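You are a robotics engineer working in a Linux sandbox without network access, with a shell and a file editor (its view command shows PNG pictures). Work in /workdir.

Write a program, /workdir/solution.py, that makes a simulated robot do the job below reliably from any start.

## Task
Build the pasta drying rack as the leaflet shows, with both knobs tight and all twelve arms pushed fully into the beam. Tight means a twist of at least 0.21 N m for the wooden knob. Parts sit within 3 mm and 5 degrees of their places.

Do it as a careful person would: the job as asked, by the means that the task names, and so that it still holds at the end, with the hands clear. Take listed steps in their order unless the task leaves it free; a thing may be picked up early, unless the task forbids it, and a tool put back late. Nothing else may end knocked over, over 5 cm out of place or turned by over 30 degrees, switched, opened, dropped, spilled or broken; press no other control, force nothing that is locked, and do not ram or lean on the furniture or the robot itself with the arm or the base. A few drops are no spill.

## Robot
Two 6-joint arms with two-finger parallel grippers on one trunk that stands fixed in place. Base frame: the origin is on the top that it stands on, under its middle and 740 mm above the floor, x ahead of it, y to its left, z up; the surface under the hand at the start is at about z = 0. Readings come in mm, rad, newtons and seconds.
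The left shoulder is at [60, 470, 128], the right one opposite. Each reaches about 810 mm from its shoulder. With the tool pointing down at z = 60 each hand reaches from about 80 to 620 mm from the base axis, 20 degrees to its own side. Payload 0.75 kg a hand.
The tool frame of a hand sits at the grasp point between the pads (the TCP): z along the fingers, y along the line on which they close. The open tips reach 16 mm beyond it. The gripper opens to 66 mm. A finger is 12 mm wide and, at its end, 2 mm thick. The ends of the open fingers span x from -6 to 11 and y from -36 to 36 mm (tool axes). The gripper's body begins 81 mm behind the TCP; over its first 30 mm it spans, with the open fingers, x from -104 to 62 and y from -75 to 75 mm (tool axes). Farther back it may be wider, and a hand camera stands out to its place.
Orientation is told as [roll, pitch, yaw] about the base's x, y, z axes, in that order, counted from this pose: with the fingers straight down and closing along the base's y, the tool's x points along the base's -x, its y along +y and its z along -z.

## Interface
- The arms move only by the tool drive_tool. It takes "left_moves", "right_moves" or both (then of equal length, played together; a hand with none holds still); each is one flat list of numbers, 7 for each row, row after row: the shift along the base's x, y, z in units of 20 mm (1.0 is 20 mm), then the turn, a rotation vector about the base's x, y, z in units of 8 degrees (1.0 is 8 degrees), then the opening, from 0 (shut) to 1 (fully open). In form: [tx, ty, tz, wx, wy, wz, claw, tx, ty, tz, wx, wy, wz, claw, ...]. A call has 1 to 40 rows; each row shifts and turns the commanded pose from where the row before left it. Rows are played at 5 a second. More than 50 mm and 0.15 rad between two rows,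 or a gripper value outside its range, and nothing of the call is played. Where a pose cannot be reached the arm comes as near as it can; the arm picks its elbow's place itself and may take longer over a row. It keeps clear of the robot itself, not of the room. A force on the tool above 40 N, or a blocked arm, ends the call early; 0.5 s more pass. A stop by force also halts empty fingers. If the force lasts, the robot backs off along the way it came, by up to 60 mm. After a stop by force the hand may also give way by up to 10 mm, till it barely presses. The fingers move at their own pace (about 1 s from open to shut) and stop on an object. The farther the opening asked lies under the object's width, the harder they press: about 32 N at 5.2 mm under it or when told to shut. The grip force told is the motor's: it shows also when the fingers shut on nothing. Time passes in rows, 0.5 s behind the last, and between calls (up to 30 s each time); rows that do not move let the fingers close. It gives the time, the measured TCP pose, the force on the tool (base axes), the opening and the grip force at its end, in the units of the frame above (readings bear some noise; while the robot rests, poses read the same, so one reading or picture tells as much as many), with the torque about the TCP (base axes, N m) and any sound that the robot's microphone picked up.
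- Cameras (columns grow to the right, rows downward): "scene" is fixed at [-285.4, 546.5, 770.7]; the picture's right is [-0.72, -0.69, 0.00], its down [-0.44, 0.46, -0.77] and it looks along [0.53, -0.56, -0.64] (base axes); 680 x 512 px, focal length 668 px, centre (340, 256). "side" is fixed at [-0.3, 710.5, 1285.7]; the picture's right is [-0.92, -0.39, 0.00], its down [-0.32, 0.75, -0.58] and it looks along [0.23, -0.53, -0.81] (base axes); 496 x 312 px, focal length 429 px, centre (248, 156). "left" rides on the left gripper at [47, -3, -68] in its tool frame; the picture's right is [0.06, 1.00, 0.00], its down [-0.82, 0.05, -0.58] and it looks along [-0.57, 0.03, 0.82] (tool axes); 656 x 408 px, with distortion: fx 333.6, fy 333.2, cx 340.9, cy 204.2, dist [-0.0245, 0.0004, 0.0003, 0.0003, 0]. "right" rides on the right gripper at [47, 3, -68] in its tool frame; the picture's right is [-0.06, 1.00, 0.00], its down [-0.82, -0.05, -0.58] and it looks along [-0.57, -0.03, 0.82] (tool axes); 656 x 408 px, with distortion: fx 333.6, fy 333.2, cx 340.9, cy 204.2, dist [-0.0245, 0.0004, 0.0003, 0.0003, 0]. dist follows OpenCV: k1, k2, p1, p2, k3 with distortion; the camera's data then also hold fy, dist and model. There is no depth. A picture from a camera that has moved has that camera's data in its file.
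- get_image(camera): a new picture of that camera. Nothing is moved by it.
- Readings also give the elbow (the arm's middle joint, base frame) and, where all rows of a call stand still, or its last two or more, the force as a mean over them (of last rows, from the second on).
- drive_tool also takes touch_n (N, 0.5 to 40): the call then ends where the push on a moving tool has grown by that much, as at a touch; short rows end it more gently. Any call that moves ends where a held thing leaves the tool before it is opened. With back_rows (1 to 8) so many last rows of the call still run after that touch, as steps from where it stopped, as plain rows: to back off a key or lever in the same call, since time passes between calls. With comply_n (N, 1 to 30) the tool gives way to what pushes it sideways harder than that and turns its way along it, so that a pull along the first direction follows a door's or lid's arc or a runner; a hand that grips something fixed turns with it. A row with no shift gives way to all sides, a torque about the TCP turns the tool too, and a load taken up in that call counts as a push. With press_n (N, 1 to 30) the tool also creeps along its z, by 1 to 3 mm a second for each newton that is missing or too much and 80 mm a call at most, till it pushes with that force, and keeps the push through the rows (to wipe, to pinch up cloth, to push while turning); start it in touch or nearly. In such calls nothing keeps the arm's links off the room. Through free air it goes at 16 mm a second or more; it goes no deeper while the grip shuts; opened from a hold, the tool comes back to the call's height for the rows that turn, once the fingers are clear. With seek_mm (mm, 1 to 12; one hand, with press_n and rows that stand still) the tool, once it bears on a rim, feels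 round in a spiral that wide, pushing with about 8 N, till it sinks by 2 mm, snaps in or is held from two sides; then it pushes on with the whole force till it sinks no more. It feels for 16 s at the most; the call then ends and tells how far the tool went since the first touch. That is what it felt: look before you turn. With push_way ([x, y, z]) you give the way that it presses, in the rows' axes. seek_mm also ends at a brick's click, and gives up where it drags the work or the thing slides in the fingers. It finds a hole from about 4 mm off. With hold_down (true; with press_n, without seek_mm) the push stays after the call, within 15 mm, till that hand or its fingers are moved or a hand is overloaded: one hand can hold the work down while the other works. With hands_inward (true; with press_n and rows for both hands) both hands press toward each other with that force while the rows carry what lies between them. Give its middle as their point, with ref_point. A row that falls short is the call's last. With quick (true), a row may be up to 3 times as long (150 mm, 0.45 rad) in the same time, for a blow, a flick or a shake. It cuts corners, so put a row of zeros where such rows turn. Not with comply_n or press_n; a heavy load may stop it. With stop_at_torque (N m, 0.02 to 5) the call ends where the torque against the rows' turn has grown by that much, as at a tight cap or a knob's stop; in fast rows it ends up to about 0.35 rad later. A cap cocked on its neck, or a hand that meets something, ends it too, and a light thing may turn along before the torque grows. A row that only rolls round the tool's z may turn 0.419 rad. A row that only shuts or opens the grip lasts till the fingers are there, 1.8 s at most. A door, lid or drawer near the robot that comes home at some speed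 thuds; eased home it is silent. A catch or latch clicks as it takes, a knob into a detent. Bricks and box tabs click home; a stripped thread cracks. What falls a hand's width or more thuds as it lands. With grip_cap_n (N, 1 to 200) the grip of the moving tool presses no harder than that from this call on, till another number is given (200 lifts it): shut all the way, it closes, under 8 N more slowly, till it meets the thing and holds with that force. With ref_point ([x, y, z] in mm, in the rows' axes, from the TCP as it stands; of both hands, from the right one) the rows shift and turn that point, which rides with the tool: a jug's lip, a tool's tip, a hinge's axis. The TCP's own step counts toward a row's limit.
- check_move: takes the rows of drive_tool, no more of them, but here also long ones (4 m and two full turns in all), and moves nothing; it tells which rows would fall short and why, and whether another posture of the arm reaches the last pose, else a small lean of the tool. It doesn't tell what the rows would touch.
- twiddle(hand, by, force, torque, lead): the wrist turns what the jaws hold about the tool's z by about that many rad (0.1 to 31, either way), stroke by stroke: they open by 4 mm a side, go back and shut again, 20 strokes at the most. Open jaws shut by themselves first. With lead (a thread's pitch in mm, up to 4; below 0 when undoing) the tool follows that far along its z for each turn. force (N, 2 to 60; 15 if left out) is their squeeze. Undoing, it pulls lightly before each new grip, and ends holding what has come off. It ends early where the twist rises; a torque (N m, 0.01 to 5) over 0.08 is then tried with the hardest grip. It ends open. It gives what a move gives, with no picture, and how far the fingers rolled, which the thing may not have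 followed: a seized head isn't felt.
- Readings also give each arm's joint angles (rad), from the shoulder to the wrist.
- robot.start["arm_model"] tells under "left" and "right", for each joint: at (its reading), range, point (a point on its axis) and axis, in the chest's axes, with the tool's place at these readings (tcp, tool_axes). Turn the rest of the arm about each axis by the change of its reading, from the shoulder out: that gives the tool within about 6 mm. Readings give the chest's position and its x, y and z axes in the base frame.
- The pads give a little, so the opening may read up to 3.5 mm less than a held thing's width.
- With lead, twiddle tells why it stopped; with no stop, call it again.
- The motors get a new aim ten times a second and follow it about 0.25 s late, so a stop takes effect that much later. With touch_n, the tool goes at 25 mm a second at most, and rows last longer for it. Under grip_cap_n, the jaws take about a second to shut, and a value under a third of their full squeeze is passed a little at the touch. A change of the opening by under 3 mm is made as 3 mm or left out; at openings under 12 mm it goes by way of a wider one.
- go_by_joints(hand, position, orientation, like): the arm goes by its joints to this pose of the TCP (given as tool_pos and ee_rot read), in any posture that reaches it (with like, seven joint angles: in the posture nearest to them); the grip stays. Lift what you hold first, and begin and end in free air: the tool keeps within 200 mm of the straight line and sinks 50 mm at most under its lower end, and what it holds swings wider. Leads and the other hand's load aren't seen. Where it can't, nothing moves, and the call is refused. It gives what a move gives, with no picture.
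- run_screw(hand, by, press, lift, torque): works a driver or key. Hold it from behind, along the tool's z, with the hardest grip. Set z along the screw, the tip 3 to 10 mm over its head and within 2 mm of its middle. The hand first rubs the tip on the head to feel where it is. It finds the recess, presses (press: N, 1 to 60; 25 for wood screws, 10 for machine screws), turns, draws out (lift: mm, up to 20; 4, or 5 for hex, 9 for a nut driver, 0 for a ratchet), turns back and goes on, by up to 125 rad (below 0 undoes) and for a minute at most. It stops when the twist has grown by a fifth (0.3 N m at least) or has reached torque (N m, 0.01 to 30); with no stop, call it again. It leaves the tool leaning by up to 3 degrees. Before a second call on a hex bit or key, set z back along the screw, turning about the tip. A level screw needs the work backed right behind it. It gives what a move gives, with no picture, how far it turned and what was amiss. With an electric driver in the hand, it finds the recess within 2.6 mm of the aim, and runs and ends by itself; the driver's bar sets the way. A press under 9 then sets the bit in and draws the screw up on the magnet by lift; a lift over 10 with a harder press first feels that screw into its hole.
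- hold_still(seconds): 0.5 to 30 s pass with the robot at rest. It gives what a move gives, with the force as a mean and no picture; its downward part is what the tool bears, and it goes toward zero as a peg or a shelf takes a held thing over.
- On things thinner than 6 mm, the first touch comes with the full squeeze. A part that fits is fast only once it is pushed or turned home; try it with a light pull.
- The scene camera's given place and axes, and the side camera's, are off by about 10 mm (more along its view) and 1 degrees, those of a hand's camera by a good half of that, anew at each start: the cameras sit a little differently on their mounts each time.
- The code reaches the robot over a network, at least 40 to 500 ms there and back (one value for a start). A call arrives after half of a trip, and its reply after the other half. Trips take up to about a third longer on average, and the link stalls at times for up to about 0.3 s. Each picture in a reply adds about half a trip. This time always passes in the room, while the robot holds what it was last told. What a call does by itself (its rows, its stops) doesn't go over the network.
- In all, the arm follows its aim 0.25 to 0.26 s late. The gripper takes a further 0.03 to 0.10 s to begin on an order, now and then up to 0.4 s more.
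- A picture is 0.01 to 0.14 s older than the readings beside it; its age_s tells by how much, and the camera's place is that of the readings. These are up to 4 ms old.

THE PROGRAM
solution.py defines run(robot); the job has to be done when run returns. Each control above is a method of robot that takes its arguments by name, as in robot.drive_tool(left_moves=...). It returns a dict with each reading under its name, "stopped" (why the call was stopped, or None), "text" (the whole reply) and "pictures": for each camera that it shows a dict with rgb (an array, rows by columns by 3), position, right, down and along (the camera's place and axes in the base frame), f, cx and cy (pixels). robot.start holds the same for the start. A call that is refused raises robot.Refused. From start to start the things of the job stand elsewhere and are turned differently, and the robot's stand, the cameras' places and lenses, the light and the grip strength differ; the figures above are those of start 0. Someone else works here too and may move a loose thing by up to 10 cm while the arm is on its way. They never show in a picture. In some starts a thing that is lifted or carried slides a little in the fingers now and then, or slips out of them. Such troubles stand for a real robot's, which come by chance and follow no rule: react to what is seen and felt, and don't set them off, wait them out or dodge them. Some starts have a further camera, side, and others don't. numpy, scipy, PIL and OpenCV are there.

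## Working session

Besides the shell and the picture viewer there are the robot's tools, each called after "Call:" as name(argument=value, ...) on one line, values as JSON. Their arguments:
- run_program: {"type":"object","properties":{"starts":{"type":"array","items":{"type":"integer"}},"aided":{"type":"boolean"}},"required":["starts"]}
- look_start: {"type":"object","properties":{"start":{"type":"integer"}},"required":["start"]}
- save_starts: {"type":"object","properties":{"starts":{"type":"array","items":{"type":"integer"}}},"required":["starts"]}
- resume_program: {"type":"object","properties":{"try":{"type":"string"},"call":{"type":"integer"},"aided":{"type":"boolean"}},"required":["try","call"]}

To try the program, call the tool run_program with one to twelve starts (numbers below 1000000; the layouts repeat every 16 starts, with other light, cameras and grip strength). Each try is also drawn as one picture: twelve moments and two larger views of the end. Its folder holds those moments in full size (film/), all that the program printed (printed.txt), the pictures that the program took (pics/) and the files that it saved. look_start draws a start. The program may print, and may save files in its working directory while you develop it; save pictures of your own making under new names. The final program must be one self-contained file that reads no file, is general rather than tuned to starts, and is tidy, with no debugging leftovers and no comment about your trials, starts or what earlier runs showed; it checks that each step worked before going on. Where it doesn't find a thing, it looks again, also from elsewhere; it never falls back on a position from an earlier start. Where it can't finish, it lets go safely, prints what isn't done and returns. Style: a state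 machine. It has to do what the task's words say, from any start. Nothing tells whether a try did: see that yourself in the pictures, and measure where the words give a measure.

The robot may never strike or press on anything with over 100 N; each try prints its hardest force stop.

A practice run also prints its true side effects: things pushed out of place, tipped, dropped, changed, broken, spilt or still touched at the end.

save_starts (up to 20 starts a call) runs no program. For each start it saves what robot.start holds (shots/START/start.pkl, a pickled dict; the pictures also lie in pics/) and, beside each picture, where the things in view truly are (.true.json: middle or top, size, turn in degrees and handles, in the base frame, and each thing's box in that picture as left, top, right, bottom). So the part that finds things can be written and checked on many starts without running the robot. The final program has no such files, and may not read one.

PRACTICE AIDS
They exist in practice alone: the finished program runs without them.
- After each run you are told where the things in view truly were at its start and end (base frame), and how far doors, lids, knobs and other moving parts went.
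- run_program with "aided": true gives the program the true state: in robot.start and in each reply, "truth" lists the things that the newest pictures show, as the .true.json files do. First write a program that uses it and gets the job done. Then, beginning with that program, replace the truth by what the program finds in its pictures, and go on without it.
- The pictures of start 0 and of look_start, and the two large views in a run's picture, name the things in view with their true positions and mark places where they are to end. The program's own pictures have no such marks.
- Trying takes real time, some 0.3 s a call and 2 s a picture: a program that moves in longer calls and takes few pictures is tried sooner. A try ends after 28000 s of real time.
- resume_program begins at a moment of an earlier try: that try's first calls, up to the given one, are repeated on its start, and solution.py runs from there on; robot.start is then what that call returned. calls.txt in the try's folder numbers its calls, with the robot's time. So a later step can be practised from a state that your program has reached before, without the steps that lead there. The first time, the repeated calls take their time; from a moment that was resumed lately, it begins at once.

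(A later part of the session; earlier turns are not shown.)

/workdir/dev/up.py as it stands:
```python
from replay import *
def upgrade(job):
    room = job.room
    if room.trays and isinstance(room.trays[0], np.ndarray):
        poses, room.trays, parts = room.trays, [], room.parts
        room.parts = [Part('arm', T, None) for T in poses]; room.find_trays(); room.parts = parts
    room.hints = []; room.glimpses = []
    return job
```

```bash
cd /workdir && wc -l src/*.py && ls dev | tr '\n' ' ' && cat dev/t44.py && cat dev/e25.py
```

```text
   101 src/a_geometry.py
   146 src/b_shapes.py
   265 src/c_match.py
    63 src/d_arm.py
   113 src/e_belief.py
   175 src/f_hand.py
   183 src/g_room.py
   296 src/h_sight.py
   131 src/i_motion.py
   364 src/j_plan.py
   356 src/k_skills.py
   267 src/l_job.py
  2460 total
build.py crop.py dry.py e1.py e10.py e11.py e12.py e13.py e14.py e15.py e16.py e17.py e18.py e19.py e2.py e20.py e21.py e22.py e23.py e24.py e25.py e26.py e3.py e4.py e5.py e6.py e7.py e8.py e9.py edit.py entry.py g.sh harness.py kin.py load.py m.py mont.py notes.py replay.py st.py t.py t1.py t10.py t11.py t12.py t13.py t14.py t15.py t16.py t17.py t18.py t19.py t2.py t20.py t21.py t22.py t23.py t26.py t27.py t28.py t29.py t3.py t30.py t31.py t32.py t33.py t34.py t35.py t36.py t37.py t38.py t39.py t4.py t40.py t41.py t42.py t43.py t44.py t45.py t46.py t5.py t6.py t7.py t8.py t9.py tr.py up.py util.py ver.py from up import *
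import time
for run, n in (('042_start33', 1115), ('042_start42', 959), ('042_start43', 1121), ('042_start40', 1027)):
    st = [s for s in states(run) if s[0] <= n and s[1] in ('fetch', 'set_aside')][-1]
    job = load(run, st[0]); job.room.shunned = []
    for part in job.loose('arm'):
        t = time.time(); p = job.planner.direct(part, job.seat); how = 'direct'
        if not p: p = job.planner.aside(part, RESTS['arm'][1], job.seat); how = 'aside'
        print(run, part.place.round(), how, p.cost, '%.1fs' % (time.time() - t), *(((part.world @ p.approach)[:3, 2], p.grasp[:3, 3], stand_off(p.hand.posture(part.world @ p.approach))) if p else ()))
def main(robot, job):
    job.seat.troubles = job.seat.troubles[:1]
    for s in job.seats: s.detours = getattr(s, 'detours', 0)
    for h in job.room.hands: h.width = getattr(h, 'width', WIDTHS[h.load.kind] if h.load else 0)
    first = job.seats.index(job.seat); choose = job.choose
    class Stop(Exception): pass
    def stopping(self):
        if all(s.done for s in job.seats[:first + STOP_AFTER]): raise Stop()
        return choose()
    Job.choose = stopping
    try: job.run()
    except Stop: pass
    finally: print([(i, t[:50]) for i, s in enumerate(job.seats) for t in s.troubles[:4]], 'mends', sum(s.mends for s in job.seats))
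STOP_AFTER = 30
```

```bash
cd /workdir && cat src/j_plan.py src/g_room.py
```

```text
from i_motion import *  # dev
from itertools import product


# ---------------------------------------------------------------- choosing grasps and places

WIDTHS = {'foot': 30, 'post': 30, 'beam': 40, 'knob': 28, 'arm': 10}
SYMMETRIES = {'foot': [pose(rz(k * np.pi)) for k in range(2)],
              'post': [pose(rx(k * np.pi / 2)) for k in range(4)],
              'beam': [pose(rz(k * np.pi) @ rx(j * np.pi)) for k in range(2) for j in range(2)],
              'knob': [pose(rz(k * np.pi / 4)) for k in range(8)],
              'arm': [pose(rz(k * np.pi) @ rx(j * np.pi / 12)) for k in range(2) for j in range(24)]}
BACKS = {'foot': (0, 0, 15), 'post': (100, 0, 0), 'beam': (0, 0, 13)}   # where parts are pushed home
FINGERTIPS = np.array([3.5, 0, 16])
WORK_PLACE = pose(rz(6 * DEG), (235, -85, 15))   # with its base here, both hands reach all of the rack
BEAM_Z = 228.0
STANDOFF = 70.0   # mm from which a hand looks at what it is about to take


class Seat:
    """A part's place in the rack: pose T in the axes of its holder, entered along `way` for `depth` mm."""

    def __init__(self, kind, holder, T, way, depth):
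        self.kind, self.holder, self.T, self.way, self.depth = kind, holder, T, way, depth
        self.part, self.hand, self.grasp, self.tight, self.done = None, None, None, False, False
        self.troubles, self.mends, self.detours = [], 0, 0

    @property
    def rest(self):
        """How the part lies once it is let go. An arm droops by the play of its hole."""
        return self.T @ shift(-66) @ pose(ry(3.5 * DEG)) @ shift(66) if self.kind == 'arm' else self.T

    @property
    def face(self):
        """The middle of the face that enters, in the part's axes."""
        return shift(*ENTRIES[self.kind][0])


def seats():
    """The rack's seats in the order of the leaflet."""
    out = [Seat('foot', 'base', pose(rz(np.pi / 2), (x, 0, 0)), -EZ, 15) for x in (SLOT_X, -SLOT_X)]
    out += [Seat('post', 'base', pose(ry(-np.pi / 2), (x, 0, 115)), -EZ, TENON) for x in (POST_X, -POST_X)]
    out += [Seat('beam', 'base', shift(z=BEAM_Z), -EZ, STUD)]
    out += [Seat('knob', 'beam', shift(x, 0, 24), -EZ, STUD - 26) for x in (POST_X, -POST_X)]
    out += [Seat('arm', 'beam', pose(rz(side * np.pi / 2), (x, side * 77, 0)), -side * EY, 18)
            for side in (1, -1) for x in ARM_XS]
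    return out


def rack_at(T):
    """The shapes and poses of the rack's large parts, with its base at T."""
    return [(SHAPES['base'], T)] + [(SHAPES[seat.kind], T @ seat.T) for seat in seats() if seat.holder == 'base']


class Plan:
    """Which hand takes which part, with its tool where in the part's axes, and where the part is to go.

    A hand that reaches far may come with a cant, by which its pads roll a square part as they close."""

    def __init__(self, hand, part, grasp, goal, cost, cant=0.0):
        self.hand, self.part, self.grasp, self.goal, self.cost = hand, part, grasp, goal, cost
        self.approach = pose(rx(cant)) @ grasp

    def __lt__(self, other):
        return self.cost < other.cost

    def __bool__(self):
        return bool(np.isfinite(self.cost))


NO_PLAN = Plan(None, None, np.eye(4), None, np.inf)


# The arms are far less exact than the fits are tight. So a part is tilted till one corner or edge of it dips into
# the seat with room to spare, led sideways against the seat's wall, and only then set straight.
# For each kind: the middle of the face that enters, the corner that leads, the ways round that this can be done, and
# the steps: where that corner is (mm, z out of the seat), how the part is tilted (degrees), how it is pushed (N).
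ENTRIES = {
    'foot': ((0, 0, 0), (15, 35, 0), (0, 180), [
        ((-4, 5, 17), (-5, 12, 0), (0, 0, 0)),
        ((-4, 5, 6), (-5, 12, 0), (0, 0, 0)),
        ((-4, -1.5, 6), (-5, 12, 0), (0, 0, 0)),
        ((-4, -1.5, -3.5), (0, 12, 0), (0, 0, 0)),
        ((2.5, -1, -3.5), (0, 12, 0), (0.2, 0, 0)),
        ((3, -1, -3.5), (-1, 0, 0), (0.2, 0, -0.5)),
        ((1.5, 0, -3.5), (0, 0, 2), (0, 0, -1)),
        ((1, 0, -3.5), (0, 0, -2), (0, 0, -1)),
        ((0.5, 0, -5), (0, 0, 0), (0, 0, -3))]),
    'post': ((-100 - TENON, 0, 0), (10, 10, 0), (0, 90, 180, 270), [
        ((-4, -4, 9), (-12, 12, 0), (0, 0, 0)),
        ((-4, -4, -4), (-12, 12, 0), (0, 0, 0)),
        ((2.5, 2.5, -4.5), (-12, 12, 0), (0.15, 0.15, -0.3)),
        ((3, 3, -4), (0, 0, 0), (0.15, 0.15, -0.3)),
        ((1.5, 1.5, -4), (0, 0, 3), (0, 0, -1)),
        ((1, 1, -4), (0, 0, -3), (0, 0, -1)),
        ((0, 0, -6), (0, 0, 0), (0, 0, -2))]),
    'beam': ((0, 0, -13), (4, 0, 0), (90, 270), [
        ((2.5, 0, 9), (0, 20, 0), (0, 0, 0)),
        ((2.5, 0, -1.5), (0, 20, 0), (0, 0, -1)),
        ((0.5, 2, -1.5), (0, 20, 0), (0, 0, -1)),
        ((-1.5, -2, -2), (0, 20, 0), (-0.2, 0, -1)),
        ((-3, 0, -2), (0, 20, 0), (-0.3, 0, -1)),
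        ((-3, 0, -3), (0, 0, 0), (-0.3, 0, -1)),
        ((0, 0, -6), (0, 0, 0), (0, 0, -2))]),
    'knob': ((0, 0, -11), (4, 0, 0), range(0, 360, 45), [
        ((2.5, 0, 9), (0, 15, 0), (0, 0, 0)),
        ((2.5, 0, -1), (0, 15, 0), (0, 0, -1)),
        ((0.5, 1.5, -1), (0, 15, 0), (0, 0, -1)),
        ((-1.5, -1.5, -1.5), (0, 15, 0), (-0.2, 0, -1)),
        ((-2, 0, -1.5), (0, 15, 0), (-0.2, 0, -1)),
        ((-2, 0, -2), (0, 0, 0), (-0.2, 0, -1)),
        ((0, 0, -4), (0, 0, 0), (0, 0, -2))]),
    'arm': ((-75, 0, 0), (5, 0, 0), (90,), [
        ((-3, 0, 9), (0, 15, 0), (0, 0, 0)),
        ((-3, 0, -3), (0, 15, 0), (0, 0, -1)),
        ((-1, 1.5, -4), (0, 15, 0), (0, 0, -1)),
        ((1, -1.5, -4), (0, 15, 0), (0.2, 0, -1)),
        ((2, 0, -4), (0, 15, 0), (0.2, 0, -1)),
        ((2, 0, -5), (0, 0, 0), (0.2, 0, -1)),
        ((0, 0, -8), (0, 0, 0), (0, 0, -2))])}


class Entry:
    """One way round of leading a held part into its seat."""

    def __init__(self, room, plan, seat, turn):
        self.hand, self.part, self.goal, self.seat, self.depth = plan.hand, plan.part, plan.goal, seat, seat.depth
        self.holder, self.posts = room.all(seat.holder)[0], room.all('post')
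        self.eyes, self.untouched = [self.hand], None
        face, corner, _, self.steps = ENTRIES[seat.kind]
        axes = frame(-seat.way, EY if seat.way[2] else -EZ) @ rz(turn * DEG)
        self.home = pose(axes, apply(seat.T, face)) @ shift(*corner)
        self.corner = inv(plan.goal) @ self.home

    @property
    def mouth(self):
        """Where the leading corner enters the seat. The beam has to meet the studs, however the posts lean."""
        T = self.holder.world
        if self.part.kind == 'beam':
            near, far = sorted((apply(post.T, (100 + STUD, 0, 0)) for post in self.posts), key=lambda tip: tip[0])
            T = T @ pose(rz((far - near)[1] / (2 * POST_X)), (far + near) * [0.5, 0.5, 0])
        return T @ self.home @ shift(z=self.depth)

    @property
    def yielded(self):
        """How far the seat has given way since the part first touched it."""
        return max(-between(self.untouched, self.mouth)[2], 0)

    @property
    def point(self):
        """The leading corner in the tool's axes."""
        return (self.part.T @ self.corner)[:3, 3]

    @property
    def hover(self):
        """The tool's pose before the entry. An arm is held high, or the fingers would hide the beam."""
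        return self.tool((-25, 0, 20) if self.part.kind == 'arm' else (0, 0, 30), self.steps[0][1])

    def tool(self, place, tilt=(0, 0, 0)):
        return self.mouth @ pose(rmat(np.multiply(tilt, DEG)), place) @ inv(self.part.T @ self.corner)

    def push(self, force):
        return self.mouth[:3, :3] @ force

    def offset(self):
        """Where the leading corner is, from the mouth of the seat."""
        return between(self.mouth, self.part.world @ self.corner)


def grasp_at(x, z, lean, pad):
    """The tool pose from above that leans along x and has the spot `pad` mm along its fingers at (x, 0, z)."""
    return pose(ry(np.pi - lean * DEG), (x, 0, z)) @ shift(-3, 0, -pad)


def grasps(kind, T, makeshift=False):
    """The ways to take a part that lies at T: tool poses in the part's axes, and what speaks against each.

    Makeshift ones, with the very tips and also off its middle, only serve to lay it elsewhere."""
    offsets, ways = (0, -25, 25, -55, 55) if makeshift else (0,), []
    if kind == 'knob':
        for turn, lean in product(range(0, 180, 30), (0, -25, 25, -45, 45)):
            ways.append((pose(rz(turn * DEG)) @ grasp_at(0, 1, lean, 10) @ shift(3), abs(lean) / 30))
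    elif kind == 'arm':
        for off, lean, cant in product({*offsets, -12, -24}, (20, 28, 35) + (0, -20) * makeshift, (0, -15, 15, -30, 30)):
            tool = grasp_at(20 + off, max(5 - T[2, 3], 0), lean, 13 if makeshift or T[2, 3] < 13 else 9)
            ways.append((pose(rx(cant * DEG)) @ tool, abs(lean - 35) / 30 + abs(off) / 15 + abs(cant) / 30))
    else:
        height, pad = {'foot': (10, 12), 'post': (0, 8), 'beam': (0, 9)}[kind]
        for face, off, lean in product(range(4), offsets, range(-50, 51, 10)):
            if kind != 'foot' or face == 0 or abs(off) > 50:   # clear of a foot's notch
                tool = pose(rx(face * np.pi / 2)) @ grasp_at(off, height * (face == 0), lean, 13 if makeshift else pad)
                ways.append((tool, (lean / 40) ** 2 + abs(off) / 20))
    tools, costs = map(np.array, zip(*ways))
    return np.concatenate([tools, pose(rz(np.pi)) @ tools]), np.tile(costs, 2)


class Planner:
    """Weighs what the hands can reach. An arm that is idle is taken to make way."""

    def __init__(self, room):
        self.room = room

    def rack_is_handy(self):
        trip = between(self.room.base.world, WORK_PLACE)
        return norm(trip[:2]) < 20 and abs(trip[5]) < 7 * DEG

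    def holder(self, seat):
        """The pose that a seat's holder has, or will have when the seat's turn comes."""
        part = self.room.all(seat.holder)[0]
        if seat.holder == 'beam' and part.seat is None:
            return WORK_PLACE @ shift(z=BEAM_Z)
        return WORK_PLACE if seat.kind == 'beam' and not self.rack_is_handy() else part.world

    def strain(self, hand, tools, aways, solids, gap):
        """The cost of working at each tool pose and of coming from the pose beside it; infinite where that can't be."""
        q, away = hand.posture(tools), hand.posture(aways)
        free = np.minimum(leeway(q), leeway(away))
        stretch = 2 * np.maximum(1.15 - q[:, 2], 0)
        cost = np.where((free > 0) & (np.abs(q - away).max(1) < 0.9), 0.04 / (np.abs(free) + 0.05) + stretch, np.inf)
        for T in self.room.shunned:
            cost += 2.5 * np.exp(-(((tools - T) * [3.5, 3.5, 3.5, 0.04]) ** 2).sum((1, 2)))
        able = np.isfinite(cost)
        if able.any():
            centres, radii = hand.balls(q[able], gap)
            room = np.minimum(solids.distance(centres, radii), solids.distance(*hand.balls(away[able], gap)) - 4)
            room[(centres[..., 2] - radii).min(1) < 0] = -1
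            cost[able] += np.where(room > 0, 6 / (np.abs(room) + 3), np.inf)
        return cost

    def taking(self, hand, part, tools, to_come=()):
        """The cost of taking a part with the tool at each of these poses, once the shapes to come are there too."""
        solids, stack = self.room.obstacles([part], table=False).shapes(to_come), tools.reshape(-1, 4, 4)
        cost = np.full(len(stack), np.inf)
        able = (stack[:, 2, 2] < -0.55) & (np.abs(stack[:, 2, 1]) < (0.55 if part.kind == 'arm' else 0.35))
        cost[able] = self.strain(hand, stack[able], stack[able] @ shift(z=-STANDOFF), solids, WIDTHS[part.kind] + 18)
        return cost.reshape(tools.shape[:-2])

    def fitting(self, hand, part, seat, choices):
        """For each grasp, the cost of bringing the part to the seat, and which way round it then sits."""
        holder, turns = self.holder(seat), np.array(SYMMETRIES[part.kind])
        tools = ((holder @ seat.T @ turns)[None] @ choices[:, None]).reshape(-1, 4, 4)
        aways = shift(*(holder[:3, :3] @ seat.way * -(seat.depth + (8 if part.kind == 'knob' else 30)))) @ tools
        down = -tools[:, 2, 2]
        if part.kind == 'post':
            cost = np.where(down > -0.05, 3 * np.abs(down - 0.45) + 0.8 * (tools[:, 2, 0] < 0), np.inf)
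        elif part.kind == 'knob':
            cost = np.where(down > 0.995, (hand.posture(tools)[:, 5] + 3) / 3, np.inf)   # a long first stroke catches the thread
        elif part.kind == 'arm':
            forward = tools[:, :3, 2] @ (holder[:3, :3] @ seat.way)
            cost = np.where((forward > 0) & (down > 0.45), 2 * tools[:, 2, 1] ** 2, np.inf)
        else:
            cost = np.where(down > 0.5, 0.0, np.inf)
        able = np.isfinite(cost)
        if able.any():
            solids = self.room.obstacles([part, self.room.all(seat.holder)[0]], table=False)
            cost[able] += self.strain(hand, tools[able], aways[able], solids, WIDTHS[part.kind] + 8)
        cost = cost.reshape(len(choices), -1)
        return cost.min(1), seat.T @ turns[cost.argmin(1)]

    def direct(self, part, seat):
        """The best plan that takes a part to its seat with one hand, if there is any."""
        choices, own = grasps(part.kind, part.world)
        best = NO_PLAN
        for hand in self.room.hands:
            cost = own + self.taking(hand, part, part.world @ choices)
            able = np.nonzero(np.isfinite(cost))[0]
            if len(able):
                more, goals = self.fitting(hand, part, seat, choices[able])
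                k = np.argmin(cost[able] + more)
                best = min(best, Plan(hand, part, choices[able[k]], goals[k], cost[able[k]] + more[k]))
        return best

    def entries(self, plan, seat):
        """The ways round in which the hand can lead its load into the seat, the easiest first."""
        holder = self.room.all(seat.holder)[0]
        solids, ranked = self.room.obstacles([plan.part, holder], table=False), []
        for turn in ENTRIES[seat.kind][2]:
            entry = Entry(self.room, plan, seat, turn)
            tools = np.array([entry.tool(*entry.steps[0][:2]), entry.tool((0, 0, 3))])
            ranked.append((self.strain(plan.hand, tools, np.array([entry.hover] * 2), solids, plan.hand.gap).sum(), turn, entry))
        return [entry for cost, _, entry in sorted(ranked) if np.isfinite(cost)]

    def poking(self, seat):
        """The best plan that pushes a part down in its seat with the fingertips."""
        T = self.holder(seat) @ seat.T
        tools = np.array([pose(rz(heading(self.room.base.world) + k * np.pi / 2) @ ry(np.pi + lean * DEG), apply(T, BACKS[seat.kind]))
                          @ shift(*-FINGERTIPS) for lean in (0, 15, -15, 30, -30) for k in range(4)])
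        solids, plans = self.room.obstacles([seat.part, self.room.all(seat.holder)[0]], table=False), []
        for hand in self.room.hands:
            cost = (self.strain(hand, tools, shift(z=60) @ tools, solids, 14) + 0.03 * np.arange(len(tools))
                    + travel(hand.posture(tools), hand.q) / 400)
            plans.append(Plan(hand, seat.part, inv(T) @ tools[cost.argmin()], seat.T, cost.min()))
        return min(plans)

    def dragging(self, goal):
        """The best plan that slides the rack, held low by a post, to a pose of its base."""
        base, plans = self.room.base, []
        for post in self.room.all('post'):
            choices = np.array([inv(post.T) @ shift(post.T[0, 3], 0, 48) @ pose(frame(rz(turn) @ ry(slope * DEG)[:, 0], -rz(turn)[:, 1]))
                                @ shift(-3, 0, -4) for turn in np.arange(4) * np.pi / 2 for slope in (15, 25, 35)])
            solids = self.room.obstacles([post], table=False)
            for hand in self.room.hands:
                tools = [T @ post.T @ choices for T in (base.world, goal)]
                cost = (self.strain(hand, tools[0], tools[0] @ shift(z=-STANDOFF), solids, 48)
                        + self.strain(hand, tools[1], tools[1] @ shift(z=-STANDOFF), self.room.fixtures(), OPEN)
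                        + travel(*map(hand.posture, tools)) / 200)
                plans.append(Plan(hand, post, choices[cost.argmin()], goal, cost.min()))
        return min(plans)

    def course(self, kind):
        """The poses that the rack's base has from now till parts of this kind are fitted."""
        T = self.room.base.world
        if kind in ('foot', 'post') or self.rack_is_handy():
            return [T]
        return [T @ step(t * between(T, WORK_PLACE)) for t in np.linspace(0, 1, 5)]

    def rests(self, part):
        """How a part may be laid down. One that lies on the wrong side is stood on end, to be taken from another."""
        up = part.world[2, :3]
        if part.kind in ('foot', 'beam') and max(abs(up[0]), up[2]) < 0.7:
            return [pose(ry(side * np.pi / 2), (0, 0, SIZES[part.kind][0] / 2)) for side in (1, -1)]
        return [RESTS[part.kind][part.kind == 'arm']]

    def spots(self, part, rest):
        """Poses at which a part could be laid down, and how cramped or remote each is."""
        solids = self.room.obstacles([part], table=False)
        for where in self.course(part.kind):
            solids.shapes(rack_at(where))
        for where, low, high in self.room.trays:
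            solids.box((-45, low, -19), (45, high, 0), where)
        grid = np.mgrid[60:500:20, -440:300:20, 0:360:360 if part.kind == 'knob' else 30].reshape(3, -1).T
        spots = np.array([pose(rz(turn * DEG), (x, y, 0)) @ rest for x, y, turn in grid])
        balls = part.shape.balls()
        centres = balls[:, :3] @ np.swapaxes(spots[:, :3, :3], 1, 2) + spots[:, None, :3, 3]
        room = np.minimum(solids.distance(centres, balls[:, 3]), centres[..., 0].min(1) - 10)
        cost = 30 / np.maximum(room, 1) + norm(grid[:, :2] - (220, -60), axis=1) / 600
        return spots[room > 14], cost[room > 14]

    def aside(self, part, rest, seat):
        """The best plan that lays a part down out of the rack's way, from where it can be brought to the seat."""
        spots, cramp = self.spots(part, rest)
        if not len(spots):
            return NO_PLAN
        pick = np.argsort(cramp + np.random.default_rng(0).uniform(0, 1, len(spots)))[:400]
        spots, cramp, onward = spots[pick], cramp[pick], np.inf
        choices, own = grasps(part.kind, rest)
        own[(rest @ choices)[:, 2, 2] > -0.55] = np.inf
        for hand in self.room.hands:
            cost = own + self.fitting(hand, part, seat, choices)[0]
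            able = np.argsort(cost)[:12]
            both = cost[able] + self.taking(hand, part, spots[:, None] @ choices[able], rack_at(self.course(part.kind)[-1]))
            onward = np.minimum(onward, both.min(1))
        choices, own = grasps(part.kind, part.world, makeshift=True)
        best = NO_PLAN
        for hand, cant in product(self.room.hands, (0,) if part.kind in ('arm', 'knob') else (0, -0.26, 0.26)):
            cost = own + 8 * abs(cant) + self.taking(hand, part, part.world @ pose(rx(cant)) @ choices)
            pairs = cost + (cramp + onward)[:, None]
            if pairs.min() < best.cost:
                pairs[leeway(hand.posture(spots[:, None] @ choices)) < 0] = np.inf
                where, how = np.unravel_index(np.argsort(pairs, axis=None)[:2500], pairs.shape)
                total = pairs[where, how] + self.taking(hand, part, spots[where] @ choices[how])
                k = total.argmin()
                best = min(best, Plan(hand, part, choices[how[k]], spots[where[k]], total[k], cant))
        return best
from f_hand import *  # dev
from scipy.sparse.csgraph import dijkstra


# ---------------------------------------------------------------- the room, and ways through it

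COUNTS = {'base': 1, 'beam': 1, 'post': 2, 'foot': 2, 'arm': 12, 'knob': 2}
MARGIN = 20.0   # mm to keep from everything on a free move


class Part(Node):
    """A thing on the table. Once it is in the rack, `seat` tells where. `fit` is how it showed last."""

    def __init__(self, kind, T, parent):
        super().__init__(T, parent)
        self.kind, self.seat, self.fit = kind, None, None

    @property
    def shape(self):
        return SHAPES[self.kind]

    def balls(self, T):
        balls = self.shape.balls()
        return np.column_stack([apply(T, balls[:, :3]), balls[:, 3]])


class Solids:
    """Rounded boxes and balls to keep clear of."""

    def __init__(self, shapes=()):
        self.items, self.balls = [], np.zeros((0, 4))
        self.shapes(shapes)

    def arm(self, hand, postures=()):
        centres, radii = hand.balls(np.array([hand.q, *postures]), hand.gap)
        self.balls = np.column_stack([centres.reshape(-1, 3), np.tile(radii, len(centres))])
        return self

    def box(self, low, high, T=np.eye(4), radius=0.0):
        self.items.append((inv(T @ shift(*np.add(low, high) / 2)), np.subtract(high, low) / 2, radius))

    def rod(self, a, b, radius):
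        axis = unit(np.subtract(b, a))
        across = unit(np.cross(axis, [0.6, 0.5, 0.62]))
        self.box((0, 0, 0), (norm(np.subtract(b, a)), 0, 0), pose(np.array([axis, across, np.cross(axis, across)]).T, a), radius)

    def shapes(self, placed):
        for shape, T in placed:
            for low, high in shape.boxes:
                self.box(low, high, T)
            for a, b, radius in shape.rods:
                inset = min(radius, norm(b - a) / 2 - 1) * unit(b - a)
                self.rod(*apply(T, [a + inset, b - inset]), 1.1 * radius)
        return self

    def distance(self, centres, radii):
        """The least distance of the balls from the solids, for each set of centres."""
        least = np.full(centres.shape[:-1], 500.0)
        for back, half, radius in self.items:
            out = np.abs(centres @ back[:3, :3].T + back[:3, 3]) - half
            least = np.minimum(least, np.sqrt((np.maximum(out, 0) ** 2).sum(-1)) + np.minimum(out.max(-1), 0) - radius)
        if len(self.balls):
            others, sizes = self.balls[:, :3], self.balls[:, 3]
            squares = (centres ** 2).sum(-1)[..., None] + (others ** 2).sum(-1) - 2 * centres @ others.T
            least = np.minimum(least, (np.sqrt(np.maximum(squares, 0)) - sizes).min(-1))
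        return (least - radii).min(-1)


class Room:
    """Everything that has been found, and what that leaves free for the arms."""

    def __init__(self, start):
        self.belief = Belief()
        self.hands = [Hand(name, self.belief, start) for name in ('left', 'right')]
        self.cameras = {hand.name: hand.camera for hand in self.hands}
        self.cameras['scene'] = self.belief.add(Node(View(start['pictures']['scene']).given), spread((8, 8, 16), 0.9))
        self.parts, self.leaflet, self.trays = [], None, []
        self.hints, self.glimpses = [], []   # kinds and points: to look at yet, and where a part showed in part
        self.shunned = []   # tool poses at which a grasp has failed
        self.back_wall, self.right_wall, self.left_bound = 800.0, -760.0, 345.0

    def other(self, hand):
        return self.hands[hand is self.hands[0]]

    def all(self, kind):
        return [part for part in self.parts if part.kind == kind]

    def missing(self, kind):
        return COUNTS[kind] - len(self.all(kind))

    def forget(self, part):
        """The part is no longer where it was, and is to be looked for round there."""
        self.parts.remove(part)
        self.hints += [(part.kind, part.place * [[1, 1, 0]] + off * EY) for off in (90, -90, 0, 0)]

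    def glimpse(self, kind, ends):
        if sum(norm((ends - before).mean(0)) < 40 for _, before in self.glimpses) < 3:
            self.glimpses.append((kind, ends))
            self.hints.append((kind, ends))

    def find_trays(self):
        """Arms that lie side by side are in a tray, which holds six of them across two combs."""
        rest = self.all('arm')
        while rest:
            T = rest[0].world
            places = apply(inv(T), [arm.place for arm in rest])
            row = (np.abs(places[:, 0]) < 12) & (np.abs(places[:, 1]) < 220)
            if row.sum() > 1:
                self.trays.append((T, places[row, 1].max() - 220, places[row, 1].min() + 220))
            rest = [arm for arm, taken in zip(rest, row) if not taken]

    @property
    def base(self):
        return self.all('base')[0]

    def fixtures(self):
        """Walls, the robot's own stands, the leaflet and the neighbouring work place."""
        solids = Solids()
        solids.box((self.back_wall, -2000, -100), (2000, 2000, 2000))
        solids.box((-2000, -2000, -100), (2000, self.right_wall, 2000))
        for x, y, z in ((200, self.left_bound, 40), (200, 500, 150), (470, 440, 270)):
            solids.box((x, y, -100), (2000, 2000, z))
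        solids.rod((0, 0, 0), (0, 0, 50), 52)
        solids.rod((0, 0, 50), (-180, 0, 585), 32)
        for hand in self.hands:
            x, y, _ = hand.stand.place
            solids.rod((x, y, 0), (x, y, 70), 100)
            solids.box((x - 200, y - 85, -20), (x + 85, y + 85, 0), radius=22)
        if self.leaflet is not None:
            solids.box((0, -212, 0), (6, 212, 302), self.leaflet.world @ pose(ry(30 * DEG)))
            solids.box((0, -212, 0), (190, 212, 4), self.leaflet.world)
        return solids

    def obstacles(self, skip=(), table=True, fixtures=True):
        solids = self.fixtures() if fixtures else Solids()
        if table:
            solids.box((-2000, -2000, -500), (2000, 2000, 0))
        for T, low, high in self.trays:
            for x in (-40, 40):
                solids.box((x - 4, low, -19), (x + 4, high, 1), T)
        return solids.shapes((part.shape, part.world) for part in self.parts if part not in skip)

    def route(self, hand, goal):
        """Postures that lead freely to the goal, if any: the shortest way over a random road map, checked as needed."""
        solids = self.obstacles([hand.load]).arm(self.other(hand))
        extra = () if hand.load is None else hand.load.balls(hand.load.T)
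        gap, ends = max(hand.gap, hand.opening), np.array([hand.q, goal])
        at_ends = solids.distance(*hand.balls(ends, gap, extra))

        def free(q):
            needed = np.minimum((at_ends - 2 + 0.12 * travel(q[:, None], ends)).min(1), MARGIN)
            return (solids.distance(*hand.balls(q, gap, extra)) >= needed) & (stand_off(q) > min(*stand_off(ends), 5) - 2)

        def passable(a, b):
            q = np.linspace(a, b, int(travel(a, b) / 14) + 2)
            return free(q[::5]).all() and free(q).all()

        if passable(*ends):
            return [goal]
        rng = np.random.default_rng(0)
        retreats = hand.posture(np.array([shift(z=up) @ T @ shift(z=-back) for T in hand.pose_at(ends)
                                          for up in (0, 40, 90, 160, 240) for back in (0, 50, 110) if up or back]))
        for count, scatter in ((10, 0.25), (100, 0.25), (250, 0.6)):
            drawn = ends[0] + rng.uniform(-0.1, 1.1, (count, 1)) * (ends[1] - ends[0]) + rng.normal(0, scatter, (count, 6))
            drawn[:, 1] -= rng.uniform(0, 0.6, count)
            stops = np.clip(np.concatenate([retreats, [hand.home], (ends + hand.home) / 2, drawn]), LOW, HIGH)
            stops = np.concatenate([ends, stops[free(stops)]])
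            lengths, checked = travel(stops[:, None], stops) + 30, set()
            for _ in range(400):
                total, before = dijkstra(lengths, indices=1, return_predecessors=True)
                if not np.isfinite(total[0]):
                    break
                way = [0]
                while way[-1] != 1:
                    way.append(before[way[-1]])
                for a, b in zip(way, way[1:]):
                    if (a, b) not in checked and not passable(stops[a], stops[b]):
                        lengths[a, b] = lengths[b, a] = np.inf
                        break
                    checked.add((a, b))
                else:
                    return list(stops[way[1:]])
        return []
```

```bash
cd /workdir && cat src/d_arm.py src/b_shapes.py
```

```text
from c_match import *  # dev


# ---------------------------------------------------------------- an arm's kinematics, from its shoulder

AXES = np.array([EZ, EY, EY, EX, EY, EX])
CROSS = np.array([skew(axis) for axis in AXES])
OFFSETS = np.array([(0, 0, 0), (0, 0, 0), (59.55, 0, 300), (300, 0, 0), (0, 0, 0), (0, 0, 0)])
FLANGE = pose(ry(np.pi / 2), (199.7, 0, 0))
LOW = np.array([-2.9, -1.6, 0.62, -2.9, 0.25, -2.9])
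HIGH = np.array([2.9, 1.17, 2.95, 2.9, 2.14, 2.9])
GUARDED = np.array([(x, side * y, z, distance) for side in (-1, 1) for x, y, z, distance in
                    ((0, 31, 3, 142), (0, 32, -43, 160), (-2, 30, -85, 179), (-95, 12, -156, 163))])


def links(q):
    """The poses of the six links, for one posture or a stack of them."""
    angle = (np.asarray(q) - [0, 0, np.pi / 2, 0, 0, 0])[..., None, None]
    T = np.zeros(angle.shape[:-2] + (4, 4))
    T[..., :3, :3] = np.eye(3) + np.sin(angle) * CROSS + (1 - np.cos(angle)) * (CROSS @ CROSS)
    T[..., :3, 3], T[..., 3, 3] = OFFSETS, 1
    for j in range(1, 6):
        T[..., j, :, :] = T[..., j - 1, :, :] @ T[..., j, :, :]
    return T


def fk(q):
    return links(q)[..., 5, :, :] @ FLANGE


def ik(T):
    """The elbow-up posture with the wrist bent forward, for one tool pose or a stack of them."""
    x, y, z = np.moveaxis(T[..., :3, 3] - FLANGE[0, 3] * T[..., :3, 2], -1, 0)
    upper, fore, crank = norm(OFFSETS[2]), norm(OFFSETS[3]), np.arctan2(OFFSETS[2, 0], OFFSETS[2, 2])
    bend = np.arccos(np.clip((x * x + y * y + z * z - upper ** 2 - fore ** 2) / (2 * upper * fore), -1, 1))
    lean = np.arctan2(np.hypot(x, y), z) - np.arctan2(fore * np.sin(bend), upper + fore * np.cos(bend))
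    q = np.stack([np.arctan2(y, x), lean - crank, bend + crank] + [0 * x] * 3, -1)
    M = np.swapaxes(links(q)[..., 2, :3, :3], -1, -2) @ T[..., :3, :3] @ FLANGE[:3, :3].T
    q[..., 3] = np.arctan2(M[..., 1, 0], -M[..., 2, 0])
    q[..., 4] = np.arccos(np.clip(M[..., 0, 0], -1, 1))
    q[..., 5] = np.arctan2(M[..., 0, 1], M[..., 0, 2])
    return q


def stand_off(q):
    """The robot keeps some points of the tool at a distance from the arm's stand. By how many mm they are farther."""
    T = fk(q)
    points = GUARDED[:, :3] @ np.swapaxes(T[..., :3, :3], -1, -2) + T[..., None, :3, 3]
    points[..., 2] = np.maximum(points[..., 2] + 90, 0)
    return (norm(points, axis=-1) - GUARDED[:, 3]).min(-1)


def leeway(q):
    """About how far a joint can turn before the posture is one that the arm cannot take."""
    return np.minimum(np.minimum(q - LOW, HIGH - q).min(-1), stand_off(q) / 250)


def jacobian(q):
    """How the tool moves, in its own axes, with each joint."""
    L = links(q)
    tool = L[5] @ FLANGE
    axes = np.einsum('jab,jb->ja', L[:, :3, :3], AXES)
    return np.concatenate([np.cross(axes, tool[:3, 3] - L[:, :3, 3]) @ tool[:3, :3], axes @ tool[:3, :3]], 1).T
from a_geometry import *  # dev


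# ---------------------------------------------------------------- the parts' shapes

class Shape:
    """Edges to look for, and solids that hide things, in a part's own axes."""

    def __init__(self):
        self.lines = []   # from, to, the normals of the two faces, the way to the darker side
        self.rings = []   # centre, outward axis, radius, the slopes of the two faces, whether it rims a dark hole
        self.cones = []   # from, to, the radius at either
        self.rods = []    # from, to, radius
        self.boxes = []   # low corner, high corner

    def line(self, a, b, n1, n2, dark=(0, 0, 0)):
        self.lines.append(np.array([a, b, n1, n2, dark], float))

    def box(self, low, high):
        self.boxes.append(np.array([low, high], float))

    def prism(self, outline, half):
        """Edges of a counter-clockwise (x, z) outline drawn out along y."""
        points = [np.array([x, 0, z], float) for x, z in outline]
        sides = list(zip(points, points[1:] + points[:1]))
        normals = [unit(np.cross(EY, b - a)) for a, b in sides]
        for i, (a, b) in enumerate(sides):
            self.line(a - half * EY, a + half * EY, normals[i], normals[i - 1])
            for s in (-1, 1):
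                self.line(a + s * half * EY, b + s * half * EY, normals[i], s * EY)

    def block(self, x0, x1, half, z0, z1):
        self.prism([(x0, z0), (x1, z0), (x1, z1), (x0, z1)], half)
        self.box((x0, -half, z0), (x1, half, z1))

    def ring(self, centre, axis, radius, slopes=(0, 90), hole=False):
        self.rings.append((np.array(centre, float), np.array(axis, float), radius, np.multiply(slopes, DEG), hole))

    def rod(self, a, b, radius, bevel):
        a, b = np.array(a, float), np.array(b, float)
        self.rods.append((a, b, radius))
        self.cones.append((a, b, radius, radius))
        self.ring(a, unit(a - b), radius - bevel)
        self.ring(b, unit(b - a), radius - bevel)

    def balls(self):
        """Rows of x, y, z and radius that roughly fill the shape."""
        out = []
        for low, high in self.boxes:
            radius = min(high - low) / 2
            counts = np.ceil((high - low - 2 * radius) / (1.6 * radius) - 0.01).astype(int) + 1
            grid = np.meshgrid(*[np.linspace(a + radius, b - radius, n) for a, b, n in zip(low, high, counts)])
            out += [(*p, 1.25 * radius) for p in np.reshape(grid, (3, -1)).T]
        for a, b, radius in self.rods:
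            inset = min(radius, norm(b - a) / 2) * unit(b - a)
            out += [(*p, 1.2 * radius) for p in np.linspace(a + inset, b - inset, int(norm(b - a) / 14) + 1)]
        return np.array(out)


# Long parts lie along their own x. Outer sizes are those that show, a little inside the rounded edges.
SLOT_X, POST_X = 105.0, 46.0
ARM_XS = (-115.0, -69.0, -23.0, 23.0, 69.0, 115.0)
TENON, STUD = 22.0, 40.0


def base_shape():
    s = Shape()
    a, b, end, m = SLOT_X - 15.35, SLOT_X + 15.2, 134.2, 10.05
    s.prism([(-end, -14.3), (end, -14.3), (end, 15), (b, 15), (b, 0.4), (a, 0.4), (a, 15),
             (-a, 15), (-a, 0.4), (-b, 0.4), (-b, 15), (-end, 15)], 34.7)
    for x0, x1, top in ((-end, end, 0.4), (-a, a, 15), (b, end, 15), (-end, -b, 15)):
        s.box((x0, -34.7, -14.3), (x1, 34.7, top))
    for x in (-POST_X, POST_X):
        for out in (EX, EY, -EX, -EY):
            middle, along = np.array([x, 0, 15]) + m * out, np.cross(EZ, out)
            s.line(middle - m * along, middle + m * along, EZ, EZ, -out)
    return s


def foot_shape():
    s = Shape()
    n, end, low, high = 35.4, 79.7, -14.3, 14.7
    s.prism([(-end, low), (-n, low), (-n, -0.6), (n, -0.6), (n, low), (end, low), (end, high), (-end, high)], 14.55)
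    for x0, x1, bottom in ((-end, end, -0.6), (-end, -n, low), (n, end, low)):
        s.box((x0, -14.55, bottom), (x1, 14.55, high))
    return s


def post_shape():
    s = Shape()
    s.block(-99.7, 99.7, 14.7, -14.7, 14.7)
    s.block(-100 - TENON, -99.7, 9.85, -9.85, 9.85)
    s.rod((99.7, 0, 0), (99.7 + STUD, 0, 0), 3.8, 0.7)
    return s


def beam_shape():
    s = Shape()
    s.block(-134.7, 134.7, 19.45, -12.7, 12.4)
    for side in (-1, 1):
        for x in (-POST_X, POST_X):
            s.ring((x, 0, 12.9 * side), side * EZ, 4.35, hole=True)
        for x in ARM_XS:
            s.ring((x, 20.2 * side, 0), side * EY, 4.95, hole=True)
    return s


def knob_shape():
    s = Shape()
    s.rods.append((-11 * EZ, 11 * EZ, 14.0))
    s.cones += [(-11 * EZ, 9.5 * EZ, 14.0, 14.0), (11.5 * EZ, 16.8 * EZ, 13.2, 7.0)]
    s.ring(-11 * EZ, -EZ, 13.9)
    for z, radius, slopes in ((9.5, 14.0, (0, 22)), (11.5, 13.2, (22, 49)), (16.8, 7.0, (49, 90))):
        s.ring(z * EZ, EZ, radius, slopes)
    return s


def arm_shape():
    s = Shape()
    s.rod((-75, 0, 0), (75, 0, 0), 4.9, 0.4)
    return s


def leaflet_shape():
    """The sheet, leaning back from its lower edge."""
    s = Shape()
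    half, top = 210 * EY, np.array([148.5, 0, 257])
    front = unit(np.cross(top, EY))
    for a, b, dark in ((-half, half, -top), (half, half + top, EY), (-half, top - half, -EY), (top - half, top + half, top)):
        s.line(a + 2 * EZ, b + 2 * EZ, front, front, dark)
    return s


def finger_shape(gap):
    """The straight edges that the fingers show to their own camera, in tool axes."""
    s = Shape()
    for side in (-1, 1):
        for a, b, dark in (((8.78, 1.85, 15.4), (16.99, 20.39, -26.1), (0, -side, -1)),
                           ((0.0, -0.05, 15.85), (7.8, -0.05, 15.85), (0, side, 0)),
                           ((-1.36, -0.06, 15.4), (-19.12, 4.93, -33.1), (0, side, 0))):
            s.line(*[(x, side * (gap / 2 + y), z) for x, y, z in (a, b)], EX, EX, dark)
    return s


SHAPES = {'base': base_shape(), 'foot': foot_shape(), 'post': post_shape(), 'beam': beam_shape(),
          'knob': knob_shape(), 'arm': arm_shape(), 'leaflet': leaflet_shape()}
```

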